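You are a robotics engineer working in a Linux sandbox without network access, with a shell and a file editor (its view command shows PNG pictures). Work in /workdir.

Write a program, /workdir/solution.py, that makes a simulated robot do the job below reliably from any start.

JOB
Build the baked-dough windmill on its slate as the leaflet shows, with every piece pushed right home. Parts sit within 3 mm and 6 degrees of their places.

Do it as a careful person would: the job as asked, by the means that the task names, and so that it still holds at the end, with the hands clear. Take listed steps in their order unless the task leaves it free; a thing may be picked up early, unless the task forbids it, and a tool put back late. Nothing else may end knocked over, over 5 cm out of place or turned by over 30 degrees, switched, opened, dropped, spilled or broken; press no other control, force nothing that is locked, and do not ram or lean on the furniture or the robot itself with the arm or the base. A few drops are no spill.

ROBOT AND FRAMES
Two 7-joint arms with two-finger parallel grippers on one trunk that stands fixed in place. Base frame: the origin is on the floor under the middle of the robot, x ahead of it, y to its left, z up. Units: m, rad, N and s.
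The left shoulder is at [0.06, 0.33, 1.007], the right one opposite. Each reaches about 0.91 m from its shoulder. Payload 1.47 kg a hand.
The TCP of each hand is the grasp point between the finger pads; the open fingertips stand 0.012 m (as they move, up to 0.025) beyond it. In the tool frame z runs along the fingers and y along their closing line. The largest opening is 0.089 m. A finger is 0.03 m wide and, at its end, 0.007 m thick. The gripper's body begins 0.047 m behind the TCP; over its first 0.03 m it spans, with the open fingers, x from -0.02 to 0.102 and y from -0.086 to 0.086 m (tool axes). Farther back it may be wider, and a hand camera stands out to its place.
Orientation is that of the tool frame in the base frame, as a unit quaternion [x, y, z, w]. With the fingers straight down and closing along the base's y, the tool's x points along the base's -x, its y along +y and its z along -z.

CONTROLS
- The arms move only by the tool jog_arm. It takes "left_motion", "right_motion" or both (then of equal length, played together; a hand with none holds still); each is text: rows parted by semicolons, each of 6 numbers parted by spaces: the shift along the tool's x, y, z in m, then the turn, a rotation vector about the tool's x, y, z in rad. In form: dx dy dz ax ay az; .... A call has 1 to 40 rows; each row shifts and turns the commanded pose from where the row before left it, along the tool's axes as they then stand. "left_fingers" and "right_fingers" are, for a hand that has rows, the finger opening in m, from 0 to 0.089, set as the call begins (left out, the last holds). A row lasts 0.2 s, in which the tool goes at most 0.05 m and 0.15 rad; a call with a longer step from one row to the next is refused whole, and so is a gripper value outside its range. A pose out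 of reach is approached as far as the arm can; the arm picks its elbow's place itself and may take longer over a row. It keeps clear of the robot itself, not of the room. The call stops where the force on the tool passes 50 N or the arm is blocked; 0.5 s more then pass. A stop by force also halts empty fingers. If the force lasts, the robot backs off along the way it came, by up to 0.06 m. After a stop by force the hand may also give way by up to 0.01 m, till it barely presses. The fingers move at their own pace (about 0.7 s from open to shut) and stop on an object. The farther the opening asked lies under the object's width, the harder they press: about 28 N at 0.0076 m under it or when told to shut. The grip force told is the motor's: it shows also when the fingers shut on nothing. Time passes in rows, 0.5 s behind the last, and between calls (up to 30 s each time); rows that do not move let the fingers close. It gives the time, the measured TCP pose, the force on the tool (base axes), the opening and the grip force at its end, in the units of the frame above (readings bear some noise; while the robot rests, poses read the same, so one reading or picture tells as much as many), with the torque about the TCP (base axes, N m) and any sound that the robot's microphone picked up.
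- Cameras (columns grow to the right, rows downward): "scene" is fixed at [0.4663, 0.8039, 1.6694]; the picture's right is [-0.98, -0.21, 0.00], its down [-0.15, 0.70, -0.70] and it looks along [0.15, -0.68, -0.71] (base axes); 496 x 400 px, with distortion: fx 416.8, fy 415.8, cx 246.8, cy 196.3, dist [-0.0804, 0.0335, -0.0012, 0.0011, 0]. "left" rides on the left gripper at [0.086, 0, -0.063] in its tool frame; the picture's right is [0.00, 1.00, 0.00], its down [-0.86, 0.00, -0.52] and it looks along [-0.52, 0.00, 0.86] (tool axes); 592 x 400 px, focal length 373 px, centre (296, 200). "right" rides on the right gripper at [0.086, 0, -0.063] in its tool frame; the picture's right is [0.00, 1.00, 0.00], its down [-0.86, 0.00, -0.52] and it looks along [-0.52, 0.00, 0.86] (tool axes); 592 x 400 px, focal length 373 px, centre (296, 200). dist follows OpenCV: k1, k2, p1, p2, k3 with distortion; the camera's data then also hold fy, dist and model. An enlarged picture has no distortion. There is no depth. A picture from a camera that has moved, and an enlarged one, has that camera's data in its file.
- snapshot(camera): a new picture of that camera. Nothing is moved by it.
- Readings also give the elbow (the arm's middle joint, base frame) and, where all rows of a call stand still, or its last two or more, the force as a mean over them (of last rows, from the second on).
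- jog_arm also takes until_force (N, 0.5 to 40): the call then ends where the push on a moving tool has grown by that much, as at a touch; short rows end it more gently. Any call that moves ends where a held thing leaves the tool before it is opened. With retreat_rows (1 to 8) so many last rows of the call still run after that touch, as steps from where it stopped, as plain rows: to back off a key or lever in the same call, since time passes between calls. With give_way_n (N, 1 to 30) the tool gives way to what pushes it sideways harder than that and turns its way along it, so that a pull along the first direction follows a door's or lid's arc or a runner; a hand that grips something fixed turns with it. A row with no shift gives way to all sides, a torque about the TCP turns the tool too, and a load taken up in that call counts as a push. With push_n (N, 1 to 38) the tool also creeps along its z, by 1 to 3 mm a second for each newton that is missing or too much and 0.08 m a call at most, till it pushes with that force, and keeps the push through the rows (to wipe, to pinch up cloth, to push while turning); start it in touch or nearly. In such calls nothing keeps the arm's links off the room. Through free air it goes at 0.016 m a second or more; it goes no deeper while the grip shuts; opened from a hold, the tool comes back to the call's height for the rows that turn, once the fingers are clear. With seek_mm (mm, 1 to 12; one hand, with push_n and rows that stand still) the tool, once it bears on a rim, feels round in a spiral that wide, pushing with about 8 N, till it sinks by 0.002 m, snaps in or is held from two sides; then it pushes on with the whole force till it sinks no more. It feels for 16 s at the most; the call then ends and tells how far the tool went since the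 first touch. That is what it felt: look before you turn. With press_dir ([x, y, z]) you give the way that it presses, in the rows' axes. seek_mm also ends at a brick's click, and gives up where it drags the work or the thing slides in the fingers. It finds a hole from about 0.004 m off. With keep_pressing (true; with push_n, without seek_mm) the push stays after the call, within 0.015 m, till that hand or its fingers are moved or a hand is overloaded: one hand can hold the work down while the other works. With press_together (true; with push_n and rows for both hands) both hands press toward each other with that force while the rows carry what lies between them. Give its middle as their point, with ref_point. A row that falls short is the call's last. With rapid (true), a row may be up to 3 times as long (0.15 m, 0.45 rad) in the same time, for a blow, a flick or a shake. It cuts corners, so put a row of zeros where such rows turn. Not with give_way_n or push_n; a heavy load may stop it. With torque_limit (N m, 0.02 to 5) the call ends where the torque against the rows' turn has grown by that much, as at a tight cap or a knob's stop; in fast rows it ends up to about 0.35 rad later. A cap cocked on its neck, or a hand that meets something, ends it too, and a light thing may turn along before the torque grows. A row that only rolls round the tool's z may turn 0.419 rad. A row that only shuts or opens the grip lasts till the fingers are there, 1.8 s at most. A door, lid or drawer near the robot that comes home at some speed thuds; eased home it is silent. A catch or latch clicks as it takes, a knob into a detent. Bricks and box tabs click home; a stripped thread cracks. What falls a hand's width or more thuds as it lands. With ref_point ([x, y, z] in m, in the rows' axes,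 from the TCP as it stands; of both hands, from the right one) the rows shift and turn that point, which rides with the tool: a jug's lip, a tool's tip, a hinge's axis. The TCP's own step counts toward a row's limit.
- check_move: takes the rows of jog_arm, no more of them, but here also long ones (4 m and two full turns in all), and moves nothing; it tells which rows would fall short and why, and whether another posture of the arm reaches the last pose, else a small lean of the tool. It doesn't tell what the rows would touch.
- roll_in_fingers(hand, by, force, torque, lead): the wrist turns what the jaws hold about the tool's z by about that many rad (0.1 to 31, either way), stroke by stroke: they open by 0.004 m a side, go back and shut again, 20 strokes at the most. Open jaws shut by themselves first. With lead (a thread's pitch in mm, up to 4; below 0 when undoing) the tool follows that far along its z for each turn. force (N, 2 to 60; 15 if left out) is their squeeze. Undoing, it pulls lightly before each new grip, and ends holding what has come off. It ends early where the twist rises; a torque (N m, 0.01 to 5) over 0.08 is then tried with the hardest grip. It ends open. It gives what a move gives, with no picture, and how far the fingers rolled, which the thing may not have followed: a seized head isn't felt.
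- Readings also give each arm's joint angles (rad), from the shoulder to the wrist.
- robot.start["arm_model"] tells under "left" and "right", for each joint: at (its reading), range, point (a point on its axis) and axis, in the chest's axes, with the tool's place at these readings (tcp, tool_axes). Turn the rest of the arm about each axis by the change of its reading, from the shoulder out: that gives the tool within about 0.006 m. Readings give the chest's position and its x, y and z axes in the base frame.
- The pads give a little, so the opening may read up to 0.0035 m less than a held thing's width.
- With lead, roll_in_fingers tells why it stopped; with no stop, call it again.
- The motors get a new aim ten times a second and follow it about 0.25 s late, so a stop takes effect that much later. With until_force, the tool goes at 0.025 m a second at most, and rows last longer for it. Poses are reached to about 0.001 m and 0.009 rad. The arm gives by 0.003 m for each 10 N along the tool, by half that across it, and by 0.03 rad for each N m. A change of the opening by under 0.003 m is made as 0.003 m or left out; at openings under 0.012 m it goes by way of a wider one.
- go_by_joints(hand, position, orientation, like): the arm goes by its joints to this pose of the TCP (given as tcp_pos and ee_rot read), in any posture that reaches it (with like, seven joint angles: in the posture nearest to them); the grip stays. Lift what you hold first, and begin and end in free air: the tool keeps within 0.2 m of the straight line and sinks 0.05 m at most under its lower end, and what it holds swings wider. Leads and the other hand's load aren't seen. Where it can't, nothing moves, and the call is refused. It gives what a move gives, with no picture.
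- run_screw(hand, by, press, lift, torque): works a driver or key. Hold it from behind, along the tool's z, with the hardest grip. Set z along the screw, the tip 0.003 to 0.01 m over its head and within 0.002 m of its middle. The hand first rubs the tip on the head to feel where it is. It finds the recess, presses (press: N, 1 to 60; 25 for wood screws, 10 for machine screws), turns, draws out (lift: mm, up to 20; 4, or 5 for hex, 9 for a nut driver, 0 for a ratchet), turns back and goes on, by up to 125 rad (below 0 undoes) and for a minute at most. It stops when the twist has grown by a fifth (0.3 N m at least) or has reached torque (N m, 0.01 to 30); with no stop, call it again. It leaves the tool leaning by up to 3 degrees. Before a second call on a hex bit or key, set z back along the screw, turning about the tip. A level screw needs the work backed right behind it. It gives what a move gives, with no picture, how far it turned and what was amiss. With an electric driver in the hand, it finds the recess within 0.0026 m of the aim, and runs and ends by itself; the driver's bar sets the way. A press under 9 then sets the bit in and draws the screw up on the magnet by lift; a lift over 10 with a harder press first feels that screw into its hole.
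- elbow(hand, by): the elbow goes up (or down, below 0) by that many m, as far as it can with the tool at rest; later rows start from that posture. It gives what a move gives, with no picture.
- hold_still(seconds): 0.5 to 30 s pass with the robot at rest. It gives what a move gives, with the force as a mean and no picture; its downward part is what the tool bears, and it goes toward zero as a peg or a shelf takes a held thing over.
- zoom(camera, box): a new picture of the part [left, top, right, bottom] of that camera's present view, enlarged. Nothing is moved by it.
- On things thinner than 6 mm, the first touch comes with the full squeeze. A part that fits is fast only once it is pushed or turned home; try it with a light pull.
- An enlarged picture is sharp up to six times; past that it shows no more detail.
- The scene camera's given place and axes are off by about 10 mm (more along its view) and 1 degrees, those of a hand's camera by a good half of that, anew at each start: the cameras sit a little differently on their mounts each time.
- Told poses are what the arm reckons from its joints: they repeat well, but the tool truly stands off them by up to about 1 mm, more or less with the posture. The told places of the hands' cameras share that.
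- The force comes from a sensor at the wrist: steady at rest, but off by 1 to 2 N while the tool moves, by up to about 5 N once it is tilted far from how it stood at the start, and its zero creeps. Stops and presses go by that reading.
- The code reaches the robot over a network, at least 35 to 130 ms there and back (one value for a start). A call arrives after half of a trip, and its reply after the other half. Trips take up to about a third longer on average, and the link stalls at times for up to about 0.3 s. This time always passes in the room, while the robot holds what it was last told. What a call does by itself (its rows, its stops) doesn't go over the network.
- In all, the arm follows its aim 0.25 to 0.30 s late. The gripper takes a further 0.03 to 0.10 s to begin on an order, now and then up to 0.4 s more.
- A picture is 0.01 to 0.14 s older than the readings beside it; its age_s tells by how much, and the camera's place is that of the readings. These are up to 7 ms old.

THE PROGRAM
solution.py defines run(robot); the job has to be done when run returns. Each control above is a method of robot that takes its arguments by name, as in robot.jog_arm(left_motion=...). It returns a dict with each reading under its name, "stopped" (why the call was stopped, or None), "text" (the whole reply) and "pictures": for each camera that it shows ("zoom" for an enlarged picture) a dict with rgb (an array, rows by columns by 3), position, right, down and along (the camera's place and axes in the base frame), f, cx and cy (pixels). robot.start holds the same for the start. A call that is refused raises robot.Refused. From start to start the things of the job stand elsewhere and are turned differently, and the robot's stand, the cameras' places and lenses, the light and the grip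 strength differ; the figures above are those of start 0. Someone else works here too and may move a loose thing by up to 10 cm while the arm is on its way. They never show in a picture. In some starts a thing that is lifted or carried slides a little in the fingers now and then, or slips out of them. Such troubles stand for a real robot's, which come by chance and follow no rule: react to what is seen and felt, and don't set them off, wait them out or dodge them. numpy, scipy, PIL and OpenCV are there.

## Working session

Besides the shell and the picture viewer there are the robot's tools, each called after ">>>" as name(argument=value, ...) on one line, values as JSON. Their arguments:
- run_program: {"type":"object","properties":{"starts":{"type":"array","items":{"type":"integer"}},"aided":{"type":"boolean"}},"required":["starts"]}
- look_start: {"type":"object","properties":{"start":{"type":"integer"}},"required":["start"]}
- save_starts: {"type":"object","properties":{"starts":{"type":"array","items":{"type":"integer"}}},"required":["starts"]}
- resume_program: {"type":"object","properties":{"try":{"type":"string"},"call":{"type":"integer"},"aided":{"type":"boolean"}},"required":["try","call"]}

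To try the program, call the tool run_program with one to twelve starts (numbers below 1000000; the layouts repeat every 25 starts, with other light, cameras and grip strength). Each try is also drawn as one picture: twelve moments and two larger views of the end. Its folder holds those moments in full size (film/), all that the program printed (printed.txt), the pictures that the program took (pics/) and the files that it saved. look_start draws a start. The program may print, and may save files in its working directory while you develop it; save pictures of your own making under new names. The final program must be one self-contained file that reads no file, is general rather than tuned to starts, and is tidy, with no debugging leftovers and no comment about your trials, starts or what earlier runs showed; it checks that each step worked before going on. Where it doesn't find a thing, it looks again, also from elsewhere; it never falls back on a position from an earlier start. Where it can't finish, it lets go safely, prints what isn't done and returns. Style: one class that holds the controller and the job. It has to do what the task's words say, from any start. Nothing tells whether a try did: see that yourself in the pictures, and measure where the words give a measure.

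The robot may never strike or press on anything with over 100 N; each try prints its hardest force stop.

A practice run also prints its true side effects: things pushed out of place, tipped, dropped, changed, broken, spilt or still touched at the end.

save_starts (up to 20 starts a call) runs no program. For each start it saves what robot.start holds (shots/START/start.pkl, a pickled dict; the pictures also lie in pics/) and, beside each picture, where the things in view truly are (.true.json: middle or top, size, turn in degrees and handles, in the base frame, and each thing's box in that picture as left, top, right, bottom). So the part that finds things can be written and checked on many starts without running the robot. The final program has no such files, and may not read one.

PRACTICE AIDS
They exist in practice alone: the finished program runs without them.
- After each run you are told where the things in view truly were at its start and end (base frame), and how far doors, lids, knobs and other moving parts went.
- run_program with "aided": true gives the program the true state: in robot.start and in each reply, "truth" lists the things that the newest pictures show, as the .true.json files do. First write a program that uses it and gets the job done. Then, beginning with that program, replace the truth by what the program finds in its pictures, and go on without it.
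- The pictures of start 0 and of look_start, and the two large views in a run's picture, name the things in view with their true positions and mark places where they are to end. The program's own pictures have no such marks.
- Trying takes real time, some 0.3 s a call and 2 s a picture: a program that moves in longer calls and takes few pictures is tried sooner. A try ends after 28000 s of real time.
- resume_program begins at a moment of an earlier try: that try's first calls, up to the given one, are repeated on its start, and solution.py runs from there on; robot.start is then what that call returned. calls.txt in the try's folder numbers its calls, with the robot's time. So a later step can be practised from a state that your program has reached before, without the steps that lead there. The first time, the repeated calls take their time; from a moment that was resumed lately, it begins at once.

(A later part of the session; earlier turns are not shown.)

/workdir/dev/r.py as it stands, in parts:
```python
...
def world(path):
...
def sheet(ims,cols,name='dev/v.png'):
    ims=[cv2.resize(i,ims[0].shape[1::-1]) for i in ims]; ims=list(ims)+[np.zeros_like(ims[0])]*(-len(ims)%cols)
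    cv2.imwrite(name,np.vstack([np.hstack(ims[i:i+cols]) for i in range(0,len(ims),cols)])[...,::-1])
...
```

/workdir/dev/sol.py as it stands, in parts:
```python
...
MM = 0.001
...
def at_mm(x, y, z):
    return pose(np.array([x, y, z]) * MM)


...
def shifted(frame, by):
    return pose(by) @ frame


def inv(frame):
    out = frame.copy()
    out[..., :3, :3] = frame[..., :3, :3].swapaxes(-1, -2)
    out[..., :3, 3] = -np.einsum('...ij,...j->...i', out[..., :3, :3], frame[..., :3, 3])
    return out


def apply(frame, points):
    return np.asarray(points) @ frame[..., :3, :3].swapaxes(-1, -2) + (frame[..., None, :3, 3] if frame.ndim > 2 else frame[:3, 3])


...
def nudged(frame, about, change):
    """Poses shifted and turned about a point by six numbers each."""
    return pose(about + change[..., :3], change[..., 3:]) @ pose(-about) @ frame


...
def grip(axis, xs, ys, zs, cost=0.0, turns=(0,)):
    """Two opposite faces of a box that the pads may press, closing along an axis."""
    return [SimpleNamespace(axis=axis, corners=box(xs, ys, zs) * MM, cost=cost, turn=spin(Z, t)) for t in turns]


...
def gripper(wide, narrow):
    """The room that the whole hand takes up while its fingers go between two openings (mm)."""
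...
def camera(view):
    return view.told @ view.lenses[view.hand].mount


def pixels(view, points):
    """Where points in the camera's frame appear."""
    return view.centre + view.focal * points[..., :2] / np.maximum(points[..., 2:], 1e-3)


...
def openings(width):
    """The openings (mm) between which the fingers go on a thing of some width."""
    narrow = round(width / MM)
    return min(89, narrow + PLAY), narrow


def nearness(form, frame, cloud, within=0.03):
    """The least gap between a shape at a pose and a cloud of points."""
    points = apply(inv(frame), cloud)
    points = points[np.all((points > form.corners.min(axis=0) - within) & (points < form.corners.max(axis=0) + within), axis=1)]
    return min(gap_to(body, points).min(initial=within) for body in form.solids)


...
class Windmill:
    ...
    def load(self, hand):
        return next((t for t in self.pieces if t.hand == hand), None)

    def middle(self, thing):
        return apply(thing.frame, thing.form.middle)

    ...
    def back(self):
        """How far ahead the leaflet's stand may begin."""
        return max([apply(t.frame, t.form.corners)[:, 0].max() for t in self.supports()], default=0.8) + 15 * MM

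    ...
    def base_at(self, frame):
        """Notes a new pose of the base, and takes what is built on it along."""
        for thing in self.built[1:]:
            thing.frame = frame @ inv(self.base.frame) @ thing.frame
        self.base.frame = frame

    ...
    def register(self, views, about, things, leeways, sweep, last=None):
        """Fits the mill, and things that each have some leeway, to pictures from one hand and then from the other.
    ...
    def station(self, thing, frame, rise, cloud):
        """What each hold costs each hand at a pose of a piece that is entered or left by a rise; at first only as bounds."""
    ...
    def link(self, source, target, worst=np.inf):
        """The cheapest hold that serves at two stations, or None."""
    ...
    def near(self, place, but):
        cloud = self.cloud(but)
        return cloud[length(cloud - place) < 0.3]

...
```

```bash
cd /workdir; python dev/u5.py runs/024_start126 runs/024_start136 runs/024_start128 runs/024_start138| grep -v MOUNT.*storey | cut -c1-100 | awk '/MOUNT  roof/{p=1} /==/{p=0;print} p'; python - <<'E'
import json,glob
for s in range(25):
    for f in glob.glob(f'shots/{s}/pics/*scene*.true.json'):
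        d=json.load(open(f)); d=d if isinstance(d,list) else d.get('things',d)
        b=[x for x in d if x['name']=='windmill base']
        print(s,b[0]['centre'][:2] if b else None,end='; ')
E
```

```text
== runs/024_start126
   390 MOUNT  roof 
      390  deck 0,1 t0 L 0,1 t0 M -1,0 t0 S -1,-1 t0 bw 61 t0 dw -11 t0
   413 MOUNT  finial 
      413  deck 0,1 t0 L 0,0 t0 M -1,0 t0 S -1,0 t0 bw 61 t0 dw -11 t0
   437 MOUNT  axle 
      459  deck 1,1 t0 L 0,0 t0 M 1,0 t0 S 2,0 t0 bw 62 t0 dw -11 t0
      463  deck 1,1 t0 L 1,1 t0 M 1,0 t0 S 2,0 t0 bw 62 t0 dw -11 t0
   478 MOUNT  dark sail 
      543  deck 1,1 t0 L 1,1 t0 M 2,0 t0 S 2,0 t0 bw 62 t0 dw -11 t0
   604 MOUNT  light sail 
   643 MOUNT  hub cap 
== runs/024_start136
   374 MOUNT  roof 
   395 MOUNT  finial 
      395  deck 1,1 t0 L 0,1 t0 M 0,1 t0 S 0,2 t0 bw 62 t0 dw -11 t0
   419 MOUNT  axle 
      441  deck 1,1 t0 L 0,1 t0 M 1,2 t0 S 2,2 t0 bw 62 t0 dw -11 t0
      445  deck 1,1 t0 L 1,1 t0 M 2,1 t0 S 2,2 t0 bw 62 t0 dw -11 t0
      460  deck 1,1 t0 L 1,1 t0 M 2,1 t0 S 3,2 t0 bw 62 t0 dw -11 t0
   510 MOUNT  dark sail 
   552 MOUNT  light sail 
   591 MOUNT  hub cap 
== runs/024_start128
   397 MOUNT  roof 
      397  deck 0,1 t0 L 0,1 t0 M -1,2 t0 S -1,1 t0 bw 61 t0 dw -11 t0
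   422 MOUNT  finial 
      422  deck 0,1 t0 L 0,1 t0 M -1,2 t0 S -1,2 t0 bw 61 t0 dw -11 t0
   446 MOUNT  axle 
      489  deck 0,1 t0 L 0,1 t0 M 1,1 t0 S 1,1 t0 bw 61 t0 dw -11 t0
      511  deck 0,1 t0 L 0,1 t0 M 1,1 t0 S 0,1 t0 bw 61 t0 dw -11 t0
      517  deck 0,1 t0 L 0,1 t0 M 1,1 t0 S 1,1 t0 bw 61 t0 dw -11 t0
   536 MOUNT  dark sail 
   581 MOUNT  light sail 
   618 MOUNT  hub cap 
== runs/024_start138
   358 MOUNT  roof 
      358  deck 0,0 t0 L 0,0 t0 M 0,1 t0 S 0,1 t0 bw 62 t0 dw -11 t0
   378 MOUNT  finial 
      378  deck 0,0 t0 L 0,0 t0 M 0,1 t0 S 0,0 t0 bw 62 t0 dw -11 t0
   399 MOUNT  axle 
   442 MOUNT  dark sail 
      442  deck 0,0 t0 L 0,0 t0 M 0,1 t0 S 0,1 t0 bw 62 t0 dw -11 t0
   484 MOUNT  light sail 
      509  deck 0,0 t0 L 0,0 t0 M 0,1 t0 S 1,1 t0 bw 62 t0 dw -11 t0
   526 MOUNT  hub cap 
      574  deck 0,0 t0 L 0,0 t0 M 1,1 t0 S 1,1 t0 bw 62 t0 dw -11 t0
0 [0.76, -0.08]; 1 [0.61, 0.02]; 2 [0.61, 0.02]; 3 [0.76, 0.02]; 4 [0.76, 0.07]; 5 [0.66, -0.03]; 6 [0.66, 0.02]; 7 [0.683, 0.057]; 8 [0.56, 0.07]; 9 [0.61, 0.07]; 10 [0.71, 0.07]; 11 [0.66, 0.07]; 12 [0.76, -0.03]; 13 [0.66, -0.03]; 14 [0.76, 0.02]; 15 [0.66, -0.08]; 16 [0.66, -0.03]; 17 [0.722, -0.077]; 18 [0.71, 0.07]; 19 [0.71, 0.02]; 20 [0.61, 0.12]; 21 [0.56, -0.08]; 22 [0.56, 0.02]; 23 [0.685, 0.047]; 24 [0.71, -0.03]; 
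```

```bash
cd /workdir; cat > dev/u6.py <<'E'
import re,sys,numpy as np
np.set_printoptions(precision=1,suppress=True,linewidth=200)
num=lambda s:np.array([float(x) for x in re.findall(r'-?\d+\.?\d*',s)])
out={}
for run in sys.argv[1:]:
    name=None; F=[]; H=[]; dst=''
    for l in open(run+'/log.txt'):
        if 'MOUNT' in l: name=l.split('MOUNT')[1].split('real')[0].strip()
        if ' route ' in l: dst=l.split('route '+name)[-1].split()[0][0]+l.split('dst')[-1].split(']')[0]+']'
        if ' short ' in l and 'home' in l: H.append(num(l.split('home')[1].split(']')[0]))
        if ' felt ' in l:
            v=num(l.split('felt')[1])
            if not F: H=H[-1:]
            F.append(v[:3])
        if ' slide_in ' in l:
            F=np.array(F); d=F[1:]-F[0]
            out.setdefault(name,[]).append(f"{run[-3:]} {dst:22s} {l.split()[-1][0]} Fx {d[:,0]} Fy {d[:,1]} Fz {d[:,2]} dx {np.array(H)[1:,0]-H[0][0]}")
            F=[]
for k,v in out.items():
    print(k); print('\n'.join(v))
E
python dev/u6.py runs/024_start* | sed 's/\. /.0/g; s/  */ /g'
```

```text
axle
125 l [0.87, 0.0, -0.5] F Fx [-0.8] Fy [0.] Fz [0.9] dx [2.6]
125 l [0.87, 0.0, -0.5] T Fx [ 0.0 -0.1 -0.1 0.0 -0.3 -0.1] Fy [ 0.0 0.0 -0.1 0.4 0.3 -0.3] Fz [0.0 1.0 1.9 1.0 0.9 2.1] dx [-0.3 -0.3]
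126 l [-0.0, -1.0, -0.0] T Fx [-0.2 -0.2 -0.1 0.1 0.3 -0.2] Fy [ 0.4 -0.3 0.1 0.2 0.2 0.1] Fz [0.6 1.4 1.5 0.4 0.4 1.5] dx [0.6 0.6]
128 r [0.87, 0.0, -0.5] T Fx [0.5 0.3 0.5 0.3 0.4 0.1] Fy [ 0.2 0.4 0.3 -0.2 0.0 0.0] Fz [ 1.0 1.3 0.6 -0.2 0.4 1.4] dx [0.9 0.9]
128 r [1.0, 0.0, -0.0] T Fx [-0.2 -0.3 -0.1 -0.1 -0.3 -0.1] Fy [-0.3 0.1 0.0 -0.2 -0.1 0.1] Fz [ 0.2 -0.5 -0.3 -0.3 -0.5 -0.5] dx [1.9 1.9]
130 r [-0.0, 1.0, 0.0] T Fx [-0.1 -0.2 0.1 0.1 0.1 0.2] Fy [ 0.8 0.2 0.1 -0.1 0.0 0.2] Fz [ 1.2 0.8 0.3 -0.1 0.6 0.1] dx [1.4 1.6]
131 l [-0.0, -1.0, -0.0] T Fx [-0.4 -0.2 -0.1 -0.6 -0.6 -0.5] Fy [-0.1 0.5 0.0 -0.4 -0.8 0.0] Fz [0.2 1.8 0.5 1.9 0.9 1.0] dx [0.3 0.0 0.2 0.4 0.7]
135 r [0.0, 1.0, 0.0] T Fx [ 0.1 -0.2 0.0 -0.1 -0.3 -0.3] Fy [-0.1 -0.3 -0.1 0.0 0.0 0.1] Fz [0.0 1.1 1.0 0.2 0.8 1.1] dx [0.5 0.5]
136 l [0.0, -1.0, -0.0] T Fx [-0.6 0.1 0.3 -0.1 -0.1 0.1] Fy [-0.3 0.1 -0.2 0.3 0.2 0.1] Fz [1.1 1.9 1.8 0.9 1.1 2.3] dx [0.4 1.0]
136 r [1.0, 0.0, -0.0] T Fx [-0.1 -0.2 -0.1 -0.4 -0.3 -0.1] Fy [ 0.0 0.1 -0.2 -0.1 0.1 0.0] Fz [0.4 0.7 0.6 1.2 0.3 1.4] dx [1.1 1.1]
138 r [-0.0, 1.0, 0.0] T Fx [ 0.3 -0.2 -0.2 0.0 -0.1 -0.2] Fy [0.0 0.1 0.3 0.2 0.5 0.1] Fz [ 0.2 -0.1 -0.4 0.2 -0.4 -0.3] dx [-0.3 0.0]
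dark sail
125 l [0.87, 0.35, -0.35] T Fx [-0.1 -0.2 -0.3 0.2 -0.2 -0.1] Fy [ 0.1 -0.1 -0.2 0.1 0.0 0.1] Fz [0.6 0.6 0.5 0.7 1.0 0.9] dx [0.7 0.7]
126 l [1.0, -0.0, -0.0] F Fx [-0.1 -0.1 -0.3 0.3 -0.5] Fy [-0.3 0.0 -0.2 0.0 -0.1] Fz [-0.2 -0.2 -0.2 -0.4 0.3] dx [2.1 2.3 2.7]
126 l [1.0, -0.0, -0.0] T Fx [-0.1 -0.2 0.1 -0.4 -0.3 -0.2] Fy [-0.1 -0.1 0.3 0.2 -0.1 0.5] Fz [ 0.1 -0.6 -0.7 0.0 -0.6 -0.6] dx [0.7 0.8]
126 r [1.0, -0.0, -0.0] F Fx [-0.3 -0.5] Fy [0.0 0.1] Fz [ 0.2 -0.1] dx [1.1 2.5]
126 r [1.0, -0.0, -0.0] T Fx [0.0 0.2 0.1 0.2 0.1 0.2] Fy [ 0.2 0.0 -0.1 0.0 0.0 0.1] Fz [ 0.2 -0.2 0.1 -0.2 -0.5 -0.4] dx [1.0 1.2]
128 l [0.87, 0.35, -0.35] T Fx [ 0.3 0.0 0.0 0.0 -0.2 -0.1] Fy [-0.1 0.2 -0.2 0.2 0.0 0.1] Fz [-0.1 -0.1 0.2 0.3 0.8 0.5] dx [0.7 0.4]
130 l [0.97, 0.26, -0.0] T Fx [0.5 0.3 0.2 0.3 0.6 0.5] Fy [-0.3 -0.1 0.0 0.0 0.0 -0.2] Fz [0.1 0.2 0.2 0.1 0.6 0.7] dx [ 0.2 -0.2]
131 l [1.0, -0.0, -0.0] T Fx [-0.1 -0.5 -0.3 -0.2 0.2 -0.3] Fy [ 0.0 0.1 0.1 0.0 -0.1 0.1] Fz [ 0.2 -0.1 0.0 0.0 0.2 0.4] dx [0.0 0.4]
135 l [0.97, 0.25, 0.07] T Fx [0.1 0.0 0.0 0.2 0.2 0.1] Fy [ 0.0 -0.1 -0.1 -0.1 0.1 -0.2] Fz [0.1 0.2 0.5 0.0 0.3 0.3] dx [0.3 0.5]
136 l [1.0, 0.0, -0.0] T Fx [ 0.0 0.0 -0.3 -0.2 0.0 -0.2] Fy [-0.1 0.1 -0.1 0.0 0.0 -0.1] Fz [0.0 0.0 0.4 0.0 0.0 0.0] dx [0.4 0.4]
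138 l [1.0, 0.0, -0.0] T Fx [-0.1 -0.1 -0.1 0.1 -0.1 0.0] Fy [ 0.1 0.0 0.0 -0.1 0.1 -0.1] Fz [ 0.0 -0.1 0.0 -0.2 0.1 0.1] dx [0.3 0.1]
light sail
125 r [0.97, -0.13, -0.22] T Fx [0.2 0.1 0.1 0.0 0.1] Fy [ 0.2 0.0 0.3 -0.1 0.5] Fz [-0.2 0.2 -0.3 -0.2 0.2] dx [ 0.1 -0.1]
126 r [1.0, -0.0, -0.0] T Fx [ 0.3 0.2 -0.1 -0.1 0.2] Fy [-0.1 -0.1 -0.3 0.0 -0.1] Fz [0.0 0.2 0.2 1.0 0.3] dx [-0.2 0.0]
128 r [0.87, -0.35, -0.35] T Fx [-0.2 0.1 0.1 0.0 0.2] Fy [ 0.2 0.0 -0.2 -0.2 0.2] Fz [-0.3 0.0 -0.3 -0.3 -0.1] dx [0.0 0.3]
130 r [1.0, 0.0, -0.0] T Fx [0.2 0.1 0.3 0.1 0.1] Fy [0.4 0.2 0.2 0.2 0.3] Fz [-0.2 0.1 -0.2 0.2 0.0] dx [ 0.0 -0.2]
131 r [1.0, -0.0, -0.0] T Fx [-0.2 0.1 -0.1 -0.1 0.1] Fy [0.0 0.3 0.1 0.3 0.0] Fz [-0.4 -0.2 0.0 0.1 -0.2] dx [-0.1 0.0]
135 r [0.97, -0.13, -0.22] T Fx [-0.2 -0.1 0.1 0.1 -0.1] Fy [0.4 0.5 0.4 0.5 0.2] Fz [ 0.1 -0.4 -0.1 -0.2 -0.4] dx [0.2 0.4]
136 r [1.0, 0.0, -0.0] T Fx [ 0.3 -0.2 0.2 0.1 0.0] Fy [-0.3 0.0 0.0 -0.2 -0.1] Fz [-0.3 -0.1 -0.2 0.0 -0.1] dx [0.5 0.5]
138 r [1.0, 0.0, -0.0] T Fx [-0.4 0.2 -0.1 0.1 -0.1] Fy [ 0.1 -0.5 -0.2 -0.4 -0.3] Fz [ 0.1 0.3 0.0 0.0 -0.3] dx [1.0 0.9]
hub cap
125 r [1.0, 0.0, -0.0] T Fx [-0.4 -0.4 0.0 -0.1] Fy [0.2 0.2 0.0 0.2] Fz [ 0.3 -0.2 -0.1 -0.1] dx [-0.2 -0.2]
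126 r [0.97, -0.26, -0.0] T Fx [-0.5 -0.3 -0.1 0.0] Fy [-0.3 -0.1 -0.3 -0.4] Fz [ 0.0 -0.2 -0.1 -0.3] dx [0.3 0.2]
128 l [1.0, 0.0, -0.0] T Fx [-0.1 -0.3 -0.1 0.1] Fy [0.2 0.4 0.7 0.0] Fz [-0.1 -0.1 -0.1 -0.4] dx [-0.2 0.1]
130 l [1.0, 0.0, -0.0] T Fx [-0.1 0.0 -0.2 -0.1] Fy [-0.2 0.2 -0.1 0.1] Fz [0.1 0.2 0.1 0.2] dx [0.00.]
131 l [1.0, -0.0, -0.0] T Fx [ 0.2 0.0 -0.1 -0.2] Fy [-0.1 -0.4 0.1 -0.1] Fz [-0.6 -0.4 -0.7 -0.5] dx [-0.4 -0.2]
135 l [1.0, -0.0, -0.0] T Fx [0.5 0.5 0.2 0.5] Fy [ 0.0 0.0 0.0 -0.1] Fz [0.5 0.2 0.5 0.3] dx [-0.1 0.1]
136 l [1.0, 0.0, -0.0] T Fx [0.0 0.1 0.0 0.2] Fy [0.2 0.1 0.2 0.0] Fz [ 0.0 0.1 -0.1 -0.3] dx [-0.2 -0.2]
138 r [1.0, 0.0, -0.0] T Fx [-0.3 -0.1 0.0 0.0] Fy [0.2 0.5 0.4 0.2] Fz [ 0.0 0.1 0.2 -0.1] dx [0.5 0.6]
```

```bash
cd /workdir; cat dev/g3.py; cat dev/g1.py; sed -n '/MOUNT axle/,/MOUNT dark/p' runs/024_start136/log.txt | cut -c1-230 | head -40; sed -n 1,213p src/a_geom.py | grep -n "^def " 
```

```text
# crops round the first thing: g3.py reg.pkl ... ; shows raw | prior-pose overlay | fit overlay
from g1 import *
ims=[]
for p in [a for a in sys.argv[1:] if a[0]!='-']:
    w,V,s=world(p); th=[w.all[i] for i in s['i']]; CAP.clear(); about,lee,*more=s['args']
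    SPY.truth=s['truth']; r=w.register(V,about,th,lee,*(more or [8])); a_reg(w,r,0,0,V,about,th,lee,8)
    for v in V:
        c=pixels(v,apply(inv(camera(v)),apply(r.frames[0],th[0].form.middle))); d=length(apply(inv(camera(v)),w.middle(th[0])))
        k=150/(th[0].form.radius*v.focal/d)
        for raw in (True,False): ims.append(cv2.getRectSubPix(overlay(v,k,raw),(340,300),tuple(map(float,c*k))))
sheet(ims,4)
# overlay of register results: g1.py run/sNNNN_reg.pkl ... [-2 second views only] [-r raw]
from r import *
CAP=[]
H=open('dev/hooks.py').read(); SPY=SimpleNamespace(truth=[]); LOG=print
exec(H[H.index('def vs_truth'):H.index('def wrap(')]); exec(H[H.index('def a_reg'):H.index("wrap('register'")])
_ag=sol.agreement
def ag(seen,frames): CAP.extend(zip(seen,frames)); return _ag(seen,frames)
sol.agreement=ag
def overlay(v,scale=1.6,raw=False):
    im=cv2.resize((255*(v.rgb/255.)**.75).astype(np.uint8),None,fx=scale,fy=scale,interpolation=cv2.INTER_CUBIC)
    for k,(s,f) in enumerate([c for c in CAP if c[0].view is v and len(c[0].points) and not raw]):
        uv,n=projected(v,apply(f,s.points),s.along@f[:3,:3].T); off,cl=nearest_edges(v,uv,n,1.5); good=cl*np.exp(-(off/1.3)**2)>.3
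        for u,g in zip(uv,good): cv2.circle(im,tuple(np.round(((u+.5)*scale-.5)*16).astype(int)),14,(0,255,255) if g else (255,0,255),-1,cv2.LINE_AA,4)
    return im
if __name__=='__main__':
    ims=[]
    for p in [a for a in sys.argv[1:] if a[0]!='-']:
        w,V,s=world(p); th=[w.all[i] for i in s['i']]; CAP.clear()
        about,lee,*more=s['args'] if 'args' in s else (w.middle(th[-1]),[IN_HAND if th[-1].hand else LOOSE])
        if 'args' not in s: th=th[-1:]
        SPY.truth=s['truth']; more=more or [8]; a_reg(w,w.register(V,about,th,lee,*more),0,0,V,about,th,lee,*more)
        ims+=[overlay(v,raw='-r' in sys.argv) for v in V['-2' in sys.argv:]]
    sheet(ims,2)
 419  1035s  ==== MOUNT axle real 1540
 419  1035s   route axle left final 3.25 w 18 z src [-0.0, 0.0, -1.0] dst [0.0, -1.0, -0.0] [0.6s]
 422  1048s    spot axle 0.7 moved [0.3 0.2]  [0.0s]
 424  1054s    free  [477.9  28.7 780.8] F [-0.9, -0.3, 0.7] M [0.01, -0.13, 0.02]
 427  1058s   picked None o 0.0168 F 11.8 [0.2s]
 430  1076s    watch ['left', 'right'] [ 0.1  0.5 -0.9] [0.5s]
 432  1076s     reg2/8 mill 0.72 [-0.1 -1.3  1.5][ 0.1 -0.1 -0. ] | axle 0.71 [-1.4  0.2 -0.1][-0.4  0.1  0.1]  | roof 0.66 [ 0.2 -0.4 -0.1][-0.   0.1 -1. ] err [ 1.7 -0.5 -1.1] y-91.0/-90 t0.1/0
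 432  1076s     reg2/28 mill 0.72 [-0.3 -1.   1.5][ 0.  -0.1  0.1] | axle 0.71 [-1.3  0.2 -0.3][-0.3  0.   0.1]  | roof 0.67 [-0.2 -0.1 -0.3][ 0.  -0.1  0.4] err [ 1.3 -0.2 -1.3] y-89.6/-90 t0.1/0
 432  1076s    short [-3.1 -1.3 58.2] [ 0.  -0.1 -0.1] [7.2 7.1 6.7] home [644.1  70.7 944.4] [0.7s]
 435  1078s     reg2/t mill 0.73 [-0.5 -0.8  1.5][ 0.  -0.1  0.1] | axle 0.71 [-1.3  0.2 -0.4][-0.3  0.   0.1]  | roof 0.67 [-0.1 -0.2 -0.3][ 0.  -0.1  0.5] err [ 1.4 -0.2 -1.3] y-89.5/-90 t0.1/0
 435  1078s    short [ 0.4  1.  48.4] [ 0.  -0.2 -0.1] [7.3 7.1 6.7] home [643.9  70.6 944.3] [0.2s]
 437  1082s     felt [-0.4, 0.0, 0.3] [588.4  90.7 943.6]
 438  1084s     free  [597.9  91.6 943.8] F [-1.2, -0.2, 1.2] M [0.04, -0.04, 0.06]
 439  1086s     felt [-1.0, -0.3, 1.4] [597.9  91.7 944.7]
 441  1086s      reg2/t mill 0.64 [-0.3 -0.8  1.8][ 0.  -0.   0.1] | axle 0.74 [-1.2  0.1 -0.6][-0.3  0.   0.3]  | roof 0.44 [-0.1 -0.2 -0.3][ 0.  -0.1  0.3] err [-1.6 -0.3 -1.3] y-89.7/-90 t0.1/0
 441  1086s     short [-0.5  0.3 38.1] [ 0.3  0.3 -0.2] [6.4 7.4 4.4] home [644.3  70.6 944.6] [0.2s]
 442  1088s     free  [600.4  91.2 943.5] F [-0.3, -0.1, 2.2] M [0.05, -0.09, 0.09]
 443  1089s     felt [-0.3, 0.1, 2.2] [600.3  91.2 944.3]
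 445  1089s      reg2/t mill 0.60 [ 0.  -0.9  1.5][0.  0.  0.1] | axle 0.73 [-1.1  0.1 -0.5][-0.3  0.   0.6]  | roof 0.45 [ 0.2 -0.3 -0.3][ 0.  -0.1  0.4] err [-2.3 -0.4 -1.3] y-89.5/-90 t0.1/0
 445  1089s     short [-0.4  0.3 36.2] [ 0.3  0.3 -0.2] [6.  7.3 4.5] home [644.9  70.3 944.3] [0.2s]
 446  1092s     free  [609.5  91.2 943.1] F [-0.4, 0.0, 1.7] M [0.05, -0.06, 0.06]
 447  1094s     felt [-0.1, -0.2, 2.1] [609.6  91.2 944.1]
 448  1096s     free  [617.3  91.4 943.7] F [-0.7, -0.1, 1.3] M [0.07, -0.03, 0.1]
 449  1097s     felt [-0.5, 0.3, 1.2] [617.3  91.5 944.6]
 450  1099s     free  [625.9  91.2 943.8] F [-0.6, -0.3, 1.4] M [0.06, -0.02, 0.09]
 451  1101s     felt [-0.5, 0.2, 1.4] [625.9  91.3 944.7]
 452  1103s     free  [632.5  90.5 943.1] F [-0.5, 0.1, 2.6] M [0.07, -0.05, 0.08]
 453  1104s     felt [-0.3, 0.1, 2.6] [632.5  90.5 944. ]
 454  1106s     free  [636.1  91.8 943.7] F [-0.7, -0.7, 1.6] M [0.05, -0.02, 0.03]
 454  1106s    slide_in True
 454  1106s    let go axle [-0.7, -0.7, 1.6] None [650.5  71.  944.9]
 460  1110s     reg4/8 mill 0.64 [ 2.  -0.5  1.8][-0.1  0.5 -0.4] | axle 0.74 [-2.7 -0.1  0.4][ 0.7 -1.9  0.3] 
 460  1110s     reg4/28 mill 0.64 [ 2.  -0.5  1.8][-0.1  0.5 -0.4] | axle 0.74 [-2.7 -0.1  0.4][ 0.7 -1.9  0.3] 
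 468  1142s     reg3/8 mill 0.59 [ 2.2 -0.2  1.3][ 0.1  0.7 -0.1] | axle 0.74 [-2.5  0.2  0.5][-0.4 -1.7  0.1] 
 468  1142s     reg3/28 mill 0.59 [ 2.2 -0.2  1.3][ 0.1  0.7 -0.1] | axle 0.74 [-2.5  0.2  0.5][-0.4 -1.7  0.1] 
 468  1142s    !! verify the axle does not sit right
 468  1142s   !! insert the axle does not sit right
 468  1142s   route axle right final 1.74 w 18 z src [1.0, 0.0, 0.03] dst [1.0, 0.0, -0.0] [1.0s]
 473  1164s    spot axle 0.7 moved [0.6 0.1]  [0.0s]
 475  1169s    free  [623.4  72.  941.6] F [0.1, 0.8, -0.5] M [-0.01, -0.08, -0.11]
20:def pose(place=(0, 0, 0), turn=(0, 0, 0)):
29:def framed(place, x, y, z):
34:def at_mm(x, y, z):
38:def spin(axis, degrees):
42:def shifted(frame, by):
46:def inv(frame):
53:def apply(frame, points):
57:def length(vectors):
61:def unit(vectors):
65:def turn_of(frame):
69:def nudged(frame, about, change):
74:def upright(up):
80:def levelled(frame, height):
85:def directions(count):
94:def solid(corners, colour=None, ragged=False):
108:def box(xs, ys, zs):
113:def block(xs, ys, zs, colour=None):
117:def ring(radius, z, sides, centre=(0, 0)):
124:def turned(profile, colour=None, sides=24, centre=(0, 0), ragged=False):
129:def slab(outline, axis, span, colour=None, ragged=False):
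134:def gap_to(body, points):
139:def inside(solids, holes, points):
144:def along_edge(a, b, spacing):
149:def shape(solids, holes=(), lines=(), spacing=2.0):
178:def crossing(body, points, rays, margin):
185:def hides(form, points, eye, margin=-0.05 * MM):
203:def stances(form, alike, tilt=0.0):
```

```bash
cd /workdir; cat > dev/t6.py <<'E'
from g1 import *
ims=[]
for p in sys.argv[1:]:
    w,V,s=world(p); th=[w.all[i] for i in s['i']]; about,lee,*more=s['args']
    r=w.register(V,about,th,lee,8); F=r.frames[1]
    for v in V:
        eye=camera(v) if v.hand==V[0].hand else nudged(camera(v),about,r.numbers[6:12])
        k=8; xs,zs=np.meshgrid(np.arange(-20*k,20*k)/k,np.arange(45*k,-8*k,-1)/k)
        P=np.stack([xs,0*xs-28,zs],-1)*MM
        d=apply(inv(F),eye[:3,3])
        if d[1]>-0.08: continue
        uv=pixels(v,apply(inv(eye)@F,P.reshape(-1,3))).reshape(*xs.shape,2).astype(np.float32)
        im=cv2.remap((255*(v.rgb/255.)**.55).astype(np.uint8),uv[...,0],uv[...,1],cv2.INTER_CUBIC)
        for z in (0,14.4,25.6,30):
            for x0 in (20,90,215,290): cv2.line(im,(x0,int((45-z)*k)),(x0+15,int((45-z)*k)),(0,255,255),1)
        for x in (-5.6,5.6): cv2.line(im,(int((x+20)*k),100),(int((x+20)*k),115),(0,255,255),1)
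        cv2.putText(im,f'{p[14:17]} {(d*1000).round()}',(2,14),0,.45,(255,255,0))
        ims.append(im)
sheet(ims[:8],4)
E
python dev/t6.py runs/024_start128/s0511_reg.pkl runs/024_start136/s0432_reg.pkl runs/024_start125/s0539_reg.pkl $(ls runs/024_start136/s048*_reg.pkl | head -1) $(ls runs/024_start138/s04[01]*_reg.pkl | head -1) $(ls runs/024_start131/s052*_reg.pkl | head -1)  $(ls runs/024_start126/s04[45]*_reg.pkl | head -1) 2>&1 | tail -3
```

```text
(no output)
```

View /workdir/dev/v.png

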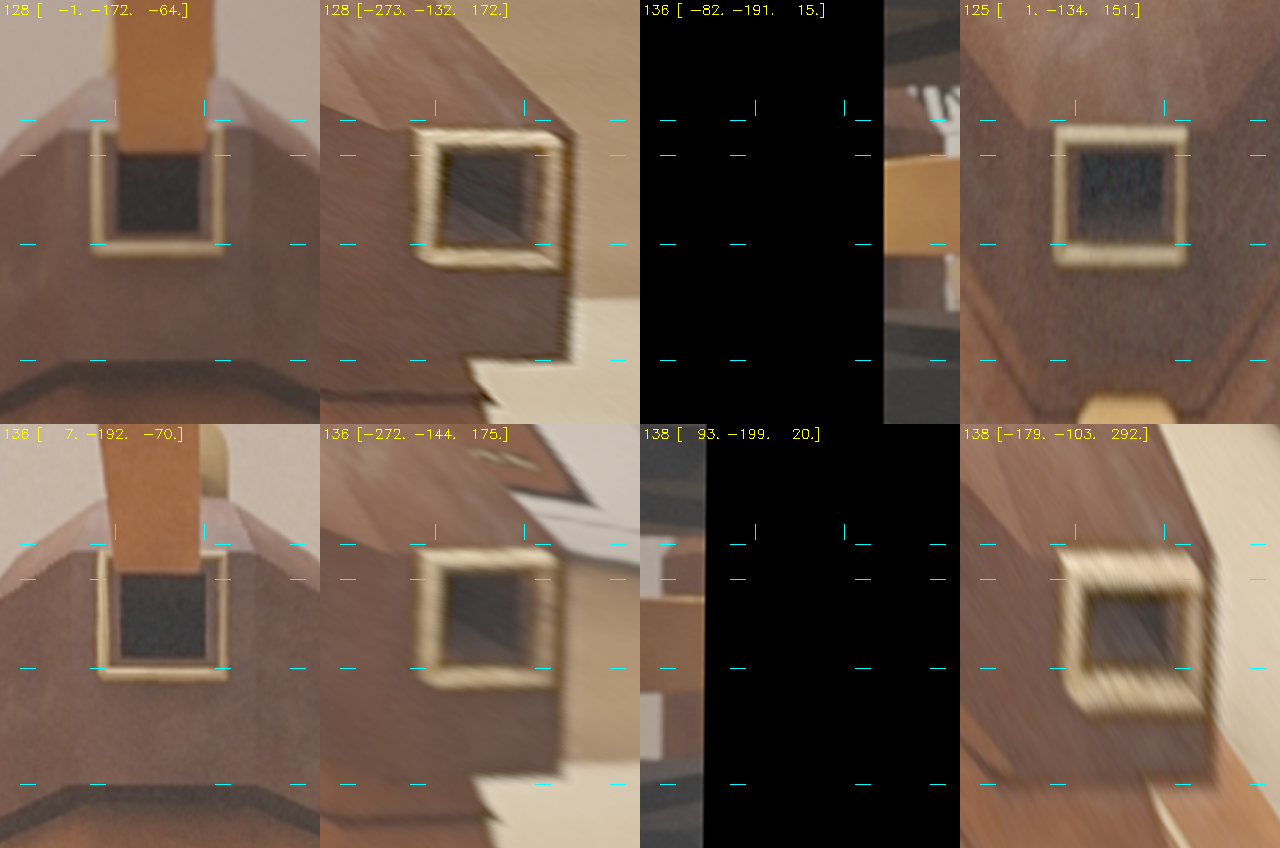

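```bash
cd /workdir; sed -n '/MOUNT dark/,/MOUNT light/p' runs/024_start126/log.txt | grep -v -E 'free|/28 ' | cut -c1-210 | sed 's/  */ /g' | head -60
```

```text
 478 1180s ==== MOUNT dark sail real 1953
 478 1180s route dark sail left final 2.17 w 32 z src [0.0, 0.0, -1.0] dst [1.0, -0.0, -0.0] [0.4s]
 482 1204s spot dark sail 0.74 moved [1. 0.2] [0.0s]
 487 1214s picked None o 0.0309 F 6.1 [0.4s]
 489 1228s watch ['left', 'right'] [-0.5 0.3 -0.8] [0.5s]
 491 1228s reg2/8 mill 0.74 [ 1.4 -0.5 1.8][-0.1 0.4 0.1] | dark sail 0.49 [ 0.9 -0.3 -1.6][-0.3 0.2 0.2] | axle 0.81 [ 0.2 -0.3 -0. ][ 0.6 -1. 0. ] 
 491 1228s short [-0.4 -1.5 63.7] [ 0.2 -0.2 -0.2] [7.4 4.9 8.1] home [594.7 19.9 944.1] [0.9s]
 494 1231s reg2/t mill 0.73 [ 1.7 -0.5 1.9][-0.2 0.4 0.1] | dark sail 0.50 [ 0.8 -0.4 -1.4][-0.3 0.1 0.1] | axle 0.82 [ 0.2 -0.6 0.1][ 0.7 -1.2 -0.1] 
 494 1231s short [ 0.2 0.9 48. ] [ 0.2 -0.1 -0.2] [7.3 5. 8.2] home [594.8 19.6 944.2] [0.3s]
 496 1234s felt [-7.6, 2.7, 3.6] [517.9 19.4 943.3]
 498 1238s felt [-7.7, 2.4, 3.4] [529. 19.7 945.2]
 500 1238s reg2/t mill 0.70 [ 2. -0.7 2. ][-0.2 0.5 0.1] | dark sail 0.51 [ 0.8 -0.4 -1.5][-0.4 0.1 0.1] | axle 0.83 [ 1.8 -0.5 0.3][ 0.7 -0.8 -0.3] 
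 500 1238s short [-0.1 0.7 39.1] [-0. 0. -0.1] [7. 5.1 8.3] home [596.9 19.5 944.4] [0.3s]
 502 1242s felt [-7.7, 2.7, 3.4] [531.6 19.6 943.8]
 504 1242s reg2/t mill 0.70 [ 2.1 -0.6 2. ][-0.1 0.5 0.2] | dark sail 0.52 [ 0.9 -0.4 -1.4][-0.4 0.1 0. ] | axle 0.83 [ 2. -0.6 0.2][ 0.6 -1.4 0. ] 
 504 1242s short [-0.2 -0.2 36.7] [-0.1 -0. -0.1] [7. 5.2 8.3] home [597.1 19.6 944.2] [0.3s]
 506 1246s felt [-7.9, 2.5, 3.4] [539.6 19.7 944.5]
 508 1249s felt [-7.3, 2.7, 3.2] [547. 19.6 944.6]
 510 1253s felt [-8.1, 2.6, 3.9] [556.2 20. 944.5]
 512 1253s reg2/t mill 0.66 [ 2.4 -0.4 1.9][-0.1 0.5 0.2] | dark sail 0.51 [ 0.9 -0.4 -1.6][-0.4 0. 0.2] | axle 0.74 [ 2.1 -0.5 0.2][ 0.7 -1.1 -0.1] 
 512 1253s short [-0.3 0.1 12.4] [-0. -0. -0.1] [6.6 5.1 7.4] home [597.5 20. 944.1] [0.3s]
 512 1253s slide_in False
 515 1258s reg2/8 mill 0.74 [ 1.7 -0.5 1.8][-0.2 0.5 0.1] | dark sail 0.50 [ 0.8 -0.4 -1.4][-0.4 -0.1 0. ] | axle 0.82 [ 2.2 -0.8 0.3][ 0.8 -1.4 -0.5] 
 515 1258s short [ 0.5 1.1 53.5] [-0.1 0.2 -0. ] [7.4 5. 8.2] home [596.8 19.4 944.2] [0.9s]
 518 1260s reg2/t mill 0.73 [ 1.7 -0.2 1.8][-0.2 0.5 0.1] | dark sail 0.51 [ 0.9 -0.4 -1.4][-0.4 0. 0. ] | axle 0.83 [ 2.3 -0.7 0.2][ 0.8 -1.5 -0.5] 
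 518 1260s short [-0.1 0.4 48.4] [0.1 0.2 0.6] [7.3 5.1 8.3] home [597. 19.9 944.1] [0.3s]
 520 1263s felt [-7.3, 2.4, 3.8] [519.7 20.1 943.9]
 522 1267s felt [-7.4, 2.3, 3.9] [531. 20.4 943.6]
 524 1267s reg2/t mill 0.70 [ 2.1 -0.4 1.8][-0.2 0.5 0.1] | dark sail 0.52 [ 0.9 -0.4 -1.4][-0.4 0.2 0.1] | axle 0.83 [ 2.6 -0.7 0.2][ 0.8 -1.5 -0.6] 
 524 1267s short [-0.5 -0.2 37.8] [-0.4 0. 0.7] [7. 5.2 8.3] home [597.7 19.8 944.1] [0.3s]
 526 1271s felt [-7.5, 2.3, 3.2] [533.3 19.9 944.5]
 528 1271s reg2/t mill 0.69 [ 2.1 -0.5 1.8][-0.2 0.5 0.1] | dark sail 0.52 [ 1. -0.4 -1.5][-0.4 0.2 -0. ] | axle 0.82 [ 2.7 -0.8 0.4][ 0.8 -1.3 -0.7] 
 528 1271s short [-0.3 0.4 35.5] [-0. 0. 0.3] [6.9 5.2 8.2] home [597.8 19.7 944.2] [0.3s]
 530 1275s felt [-7.2, 2.7, 3.1] [541.7 19.4 944.5]
 532 1278s felt [-7.7, 2.6, 3.8] [549.4 19.7 943.9]
 534 1282s felt [-7.6, 2.3, 3.2] [557.5 20.4 944.7]
 536 1286s felt [-7.5, 2.9, 3.2] [565.1 19.2 944.4]
 537 1288s slide_in True
 537 1288s let go dark sail [-8.4, 2.6, 3.3] None [593.4 20.1 945. ]
 543 1291s reg4/8 mill 0.65 [ 2.2 -0.9 1.1][0.1 0.3 0.3] | dark sail 0.55 [1.9 0.7 0.1][ 0. -0.8 -0.3] 
 550 1313s reg3/8 mill 0.59 [ 2.4 -0.2 1.3][ 0. 0.8 -0.1] | dark sail 0.27 [-2.5 -0.1 2.2][ 0.6 -3. 0.9] 
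 550 1313s !! verify the dark sail does not sit right
 550 1313s !! insert the dark sail does not sit right
 550 1313s route dark sail right final 2.18 w 32 z src [1.0, -0.0, 0.04] dst [1.0, -0.0, -0.0] [0.0s]
 554 1332s spot dark sail 0.54 moved [2.1 1.2] [0.0s]
 559 1343s picked None o 0.0309 F 6.3 [0.3s]
 561 1350s watch ['right', 'left'] [-0.3 -0.5 -0.8] [0.5s]
 563 1350s reg2/8 mill 0.68 [2. 0.2 0.9][-0. 0.2 -0.1] | dark sail 0.53 [ 0.6 -0.2 0.8][ 1.2 1.3 -0.1] | axle 0.60 [-1.1 -0.7 1.3][-0.2 -2.2 -0.2] 
 563 1350s short [-0.7 -0.5 56.5] [-1.2 1.1 -0.2] [6.7 5.4 7.8] home [588.1 18.7 945.1] [0.9s]
 566 1353s reg2/t mill 0.67 [2.1 0.2 0.8][-0.1 0.2 -0.1] | dark sail 0.52 [ 0.5 -0.3 0.9][ 1.3 1.3 -0.2] | axle 0.81 [-4.6 -0.7 1.1][-0.3 -2.1 -0.2] 
 566 1353s short [-0.3 0.4 47.7] [0. 0.3 0.2] [6.7 5.2 8.1] home [588.1 18.7 944.9] [0.3s]
 568 1356s felt [-0.1, -1.1, -0.6] [511.6 19.4 943.3]
 570 1360s felt [-0.4, -1.1, -0.4] [520.7 19. 943.3]
 572 1360s reg2/t mill 0.69 [2.1 0.2 0.8][-0. 0.3 -0.1] | dark sail 0.52 [ 0.6 -0.2 0.6][ 1.3 1.3 -0.2] | axle 0.80 [-3.8 -0.6 1.1][-0.4 -2.1 -0.1] 
 572 1360s short [ 0.1 0.2 39.6] [ 0.3 -0.1 -0.2] [6.9 5.2 8. ] home [589.2 18.6 944.9] [0.2s]
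 574 1364s felt [-0.6, -1.0, -0.7] [525.5 19.1 944. ]
 576 1364s reg2/t mill 0.70 [2.4 0.1 1.1][-0.1 0.3 -0.1] | dark sail 0.51 [ 0.7 -0.2 0.5][ 1.3 1.3 -0.2] | axle 0.58 [-2.8 -0.6 1.2][-0.4 -2. -0.1] 
 576 1364s short [-0.1 0.1 36. ] [-0.2 -0.2 -0.1] [7. 5.1 5.8] home [590.6 18.5 945.2] [0.3s]
 576 1364s slide_in False
 579 1367s reg2/8 mill 0.69 [2. 0.2 0.8][-0.1 0.2 -0.1] | dark sail 0.53 [ 0.9 -0.1 0.3][ 1.1 1.3 -0.2] | axle 0.81 [-0.9 -0.6 1.4][-0.6 -2.1 0.2] 
```

```bash
cd /workdir; for s in 125 130 131 126 135; do echo == $s; grep -B5 -E '!! (pick|insert) .*(slipped|between)' runs/024_start$s/log.txt | grep -v -E 'reg[0-9]|VERIFIED|!! travel|let go' | cut -c1-170| sed 's/  */ /g'; done
```

```text
== 125
 86 211s ==== MOUNT door wall real 351
 86 211s route door wall left final 2.58 w 8 z src [-0.0, 0.86, -0.5] dst [0.0, -0.87, -0.5] [0.2s]
 90 227s spot door wall 0.62 moved [0.8 0.4] err [-0.8 0.6 0.4] y90.3/-90 t0.3/0 [0.0s]
 92 231s free [571.8 223.2 815.4] F [-0.1, -0.1, 0.2] M [-0.06, -0.01, -0.02]
 95 237s STOP stopped in row 7 (left hand): the held thing left the tool; the commanded pose is now the measured one [572.1 223.8 844.9] F [0.1, 0.1, -0.2] M [-0.04
 95 237s !! pick the door wall slipped out
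--
 162 414s spot one-window wall 0.57 moved [0.8 0.5] err [-0.4 -0.6 0.5] y89.7/-90 t0.2/0 [0.0s]
 164 419s free [677.1 279. 826.2] F [-0.2, 0.6, 0.0] M [-0.05, 0.03, 0.02]
 167 423s picked None o 0.0076 F 19.9 [0.2s]
 168 425s STOP stopped in row 5 (left hand): the held thing left the tool; the commanded pose is now the measured one [676.4 279.2 956.9] F [-0.4, 0.2, 0.1] M [-0.0
 168 425s !! insert the one-window wall slipped out
--
 586 1358s spot dark sail 0.57 moved [0.5 0.1] [0.0s]
 588 1363s free [820.1 211.7 781.7] F [-0.4, 0.6, 0.4] M [-0.06, 0.01, -0.03]
 591 1367s picked None o 0.0304 F 9.3 [0.3s]
 592 1370s STOP stopped in row 5 (left hand): the held thing left the tool; the commanded pose is now the measured one [820.4 211.6 942.3] F [-0.4, 0.6, -0.1] M [-0.
 592 1370s !! insert the dark sail slipped out
== 130
 90 244s spot one-window wall 0.55 moved [0.2 0.2] err [-0.2 -0.2 0.3] y89.8/-90 t0.1/0 [0.0s]
 92 249s free [627.8 314.7 823.8] F [0.1, 0.2, 1.2] M [-0.07, 0.02, 0.02]
 95 254s picked None o 0.0077 F 19.6 [0.2s]
 96 260s STOP stopped in row 28 (left hand): the held thing left the tool; the commanded pose is now the measured one [686.3 20.3 931.4] F [0.2, 0.2, 1.0] M [-0.0
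 96 260s !! insert the one-window wall slipped out
--
 254 652s spot picket fence 0.49 moved [0.9 0.5] err [-0.2 0.9 0.4] y90.3/-90 t0.2/0 [0.0s]
 256 657s free [575.7 205.9 798.8] F [-0.1, -0.1, 1.8] M [0.05, -0.03, 0.0]
 259 662s picked None o 0.0065 F 20.1 [0.1s]
 260 665s STOP stopped in row 13 (left hand): the held thing left the tool; the commanded pose is now the measured one [590.7 41.7 834.1] F [0.3, -0.1, 1.7] M [0.0
 260 665s !! insert the picket fence slipped out
--
 396 992s free [ 460.5 -295.6 810.9] F [0.5, -0.3, 0.2] M [0.05, 0.05, 0.0]
 399 996s picked None o 0.0207 F 12.3 [0.2s]
 400 998s STOP stopped in row 7 (right hand): the held thing left the tool; the commanded pose is now the measured one [ 495.2 -279. 915. ] F [-0.2, 0.1, -0.4] M 
 400 998s TEXT ['heard: thud']
 400 998s !! insert the small storey slipped out
--
 534 1311s ==== MOUNT dark sail real 2110
 534 1311s route dark sail left final 2.19 w 32 z src [-0.0, 0.0, -1.0] dst [1.0, 0.0, -0.0] [0.6s]
 539 1340s spot dark sail 0.68 moved [0.7 0.1] [0.0s]
 541 1345s free [722.8 260.4 782.3] F [0.4, -0.5, 4.9] M [0.13, 0.06, 0.0]
 543 1348s !! pick the dark sail is not between the fingers
--
 551 1368s hunt dark sail 0.39 [722.7 289.4 757. ] [0.1s]
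 551 1368s hunt dark sail 0.13 [729.1 275.9 765.4] [0.4s]
 551 1368s route dark sail left final 2.84 w 32 z src [0.0, -0.26, -0.96] dst [0.97, 0.26, -0.0] [0.6s]
 553 1372s spot dark sail 0.45 moved [0.4 0.3] [0.0s]
 555 1378s free [722.7 286.9 782.3] F [1.1, -0.7, 1.9] M [0.18, 0.14, -0.04]
 557 1380s !! pick the dark sail is not between the fingers
== 131
 289 654s spot picket fence 0.56 moved [1. 0.6] err [0.2 1.4 0.3] y90.6/-90 t0.1/0 [0.0s]
 291 659s free [523.4 256.4 798.5] F [-0.3, -0.6, 0.3] M [0.08, -0.04, 0.01]
 294 663s picked None o 0.0071 F 7.9 [0.6s]
 295 665s STOP stopped in row 4 (left hand): the held thing left the tool; the commanded pose is now the measured one [527.9 250. 889.9] F [-0.5, -0.1, 0.3] M [0.0
 295 665s !! insert the picket fence slipped out
--
 412 940s spot roof 0.8 moved [0.7 1. ] err [ 0. -0.3 -0.4] y-0.1/0 t0.1/0 [0.0s]
 414 945s free [ 474.8 -168.3 782.7] F [-0.4, -0.5, 0.0] M [0.07, -0.05, -0.02]
 417 949s picked None o 0.0541 F 6.4 [0.2s]
 418 951s STOP stopped in row 5 (right hand): the held thing left the tool; the commanded pose is now the measured one [ 478.7 -166.3 914.6] F [-0.2, -0.7, -0.1] M
 418 951s !! insert the roof slipped out
--
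 425 973s hunt roof 0.17 [ 475.1 -164.9 791.5] err [ 2.3 8.7 15.5] y-26.9/-20 t27.2/0 [0.3s]
 425 973s route roof left final 1.18 w 56 z src [0.06, 0.21, -0.98] dst [0.26, -0.0, -0.97] [0.0s]
 429 991s spot roof 0.2 moved [0. 0.] err [1.1 5.1 2.2] y-24.1/-20 t2.9/0 [0.0s]
 431 995s free [ 462.2 -196.8 786.1] F [-0.4, -0.4, 0.6] M [0.02, -0.06, 0.0]
 434 1000s STOP stopped in row 7 (left hand): the held thing left the tool; the commanded pose is now the measured one [ 462. -196.5 817.3] F [0.1, -0.4, 0.2] M [0.
 434 1000s !! pick the roof slipped out
--
 448 1049s free [ 453.7 -209.3 786.3] F [-0.1, -0.7, -0.1] M [0.1, -0.02, -0.01]
 451 1054s picked None o 0.0541 F 5.6 [0.2s]
 452 1056s STOP stopped in row 9 (right hand): the held thing left the tool; the commanded pose is now the measured one [ 500.1 -176.5 939.3] F [0.1, -0.7, 0.3] M [
 452 1056s TEXT ['heard: thud']
 452 1056s !! insert the roof slipped out
== 126
 156 410s ==== MOUNT flour sack real 635
 156 410s route flour sack right final 1.17 w 30 z src [0.0, 0.0, -1.0] dst [-0.0, -0.0, -1.0] [1.6s]
 162 437s spot flour sack 0.56 moved [1. 0.1] err [-0.1 -0.4 0.3] y-3.0/-146 t0.2/0 [0.0s]
 164 442s free [479.2 138.1 791. ] F [0.0, -0.4, 0.0] M [0.06, 0.01, 0.01]
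 166 445s !! pick the flour sack is not between the fingers
== 135
 414 942s ==== MOUNT axle real 1534
 414 942s route axle left final 3.5 w 18 z src [-0.0, 0.0, -1.0] dst [-0.0, -1.0, -0.0] [0.6s]
 417 954s spot axle 0.69 moved [0.4 0.1] [0.0s]
 419 959s free [551.3 11.6 783. ] F [0.4, 0.4, 0.4] M [-0.07, 0.06, 0.0]
 421 962s !! pick the axle is not between the fingers
```

```bash
cd /workdir; cat > dev/p2.py <<'E'
from r import *
np.set_printoptions(precision=2,suppress=True,linewidth=200)
w,V,s=world('runs/024_start125/'+[f for f in sorted(glob.glob('runs/024_start125/*end.pkl'))][0].split('/')[-1])
K=w.kit
def kind(name,grips):
    k=SimpleNamespace(**vars(K[name])); k.grips=grips; k.holds=None; return k
opts={'roof sides':('roof',kind('roof',grip(0,56,23,(0,30)))),'roof diag':('roof',kind('roof',grip(0,56,23,(0,30),0,(45,135)))),
 'fantail':('roof',kind('roof',grip(0,12,(50,74),(18,42)))),
 'S':('small storey',kind('small storey',grip(1,20,52,(3,24),0,(0,45)))),'M':('medium storey',kind('medium storey',grip(1,23,60,(3,24),0,(0,45)))),
 'L':('large storey',kind('large storey',grip(1,26,68,(3,24),0,(0,45))))}
b0=w.base.frame.copy(); bd=w.board.frame.copy(); rk=w.rack.frame.copy()
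for x,y in ((.76,-.08),(.76,.02),(.76,.07),(.71,.02),(.66,-.03),(.61,.02),(.61,.12),(.56,-.08),(.56,.02)):
    d=np.array([x,y,0])-b0[:3,3]*[1,1,0]; w.base_at(shifted(b0,d)); w.board.frame=shifted(bd,d); w.rack.frame=shifted(rk,d)
    print(x,y,'back',round(w.back(),3))
    for o,(name,k) in opts.items():
        t=next(p for p in w.pieces if p.name==name); old=t.kind; t.kind=k
        st=w.station(t,t.frame,Z*MM,w.near(w.middle(t),t)); p=w.link(st,st); t.kind=old
        if p:
            tool=p.start@p.tool; gap=min(nearness(gripper(*openings(p.width)),tool@at_mm(0,0,-b),st.cloud) for b in (0,18,40,70))
            print('    ',o,p.hand,round(p.cost,2),'z',tool[:3,2],'x',tool[:3,0],'gap',round(gap*1000,1))
E
python dev/p2.py
```

```text
0.76 -0.08 back 0.885
0.76 0.02 back 0.885
0.76 0.07 back 0.885
0.71 0.02 back 0.835
     fantail left 1.48 z [ 0.5   0.   -0.87] x [0.87 0.   0.5 ] gap 10.7
0.66 -0.03 back 0.785
     fantail right 0.99 z [ 0.5   0.   -0.87] x [0.87 0.   0.5 ] gap 10.7
0.61 0.02 back 0.735
     roof sides left 1.88 z [-0.  0. -1.] x [ 1.  0. -0.] gap 5.4
     fantail left 0.57 z [ 0.26  0.   -0.97] x [0.97 0.   0.26] gap 15.2
0.61 0.12 back 0.735
     roof sides left 0.45 z [-0.  0. -1.] x [ 1.  0. -0.] gap 8.0
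     roof diag left 5.41 z [-0.18 -0.18 -0.97] x [ 0.68  0.68 -0.26] gap 2.0
     fantail left 0.54 z [ 0.26  0.   -0.97] x [0.97 0.   0.26] gap 15.2
0.56 -0.08 back 0.685
     roof sides right 0.46 z [-0.  0. -1.] x [ 1.  0. -0.] gap 8.0
     roof diag right 3.04 z [-0.35  0.35 -0.87] x [ 0.61 -0.61 -0.5 ] gap 4.9
     fantail right 0.57 z [ 0.26  0.   -0.97] x [0.97 0.   0.26] gap 15.2
0.56 0.02 back 0.685
     roof sides left 0.47 z [-0.  0. -1.] x [ 1.  0. -0.] gap 8.0
     roof diag left 4.38 z [-0.18 -0.18 -0.97] x [ 0.68  0.68 -0.26] gap 2.0
     fantail left 0.58 z [ 0.26  0.   -0.97] x [0.97 0.   0.26] gap 15.2
```

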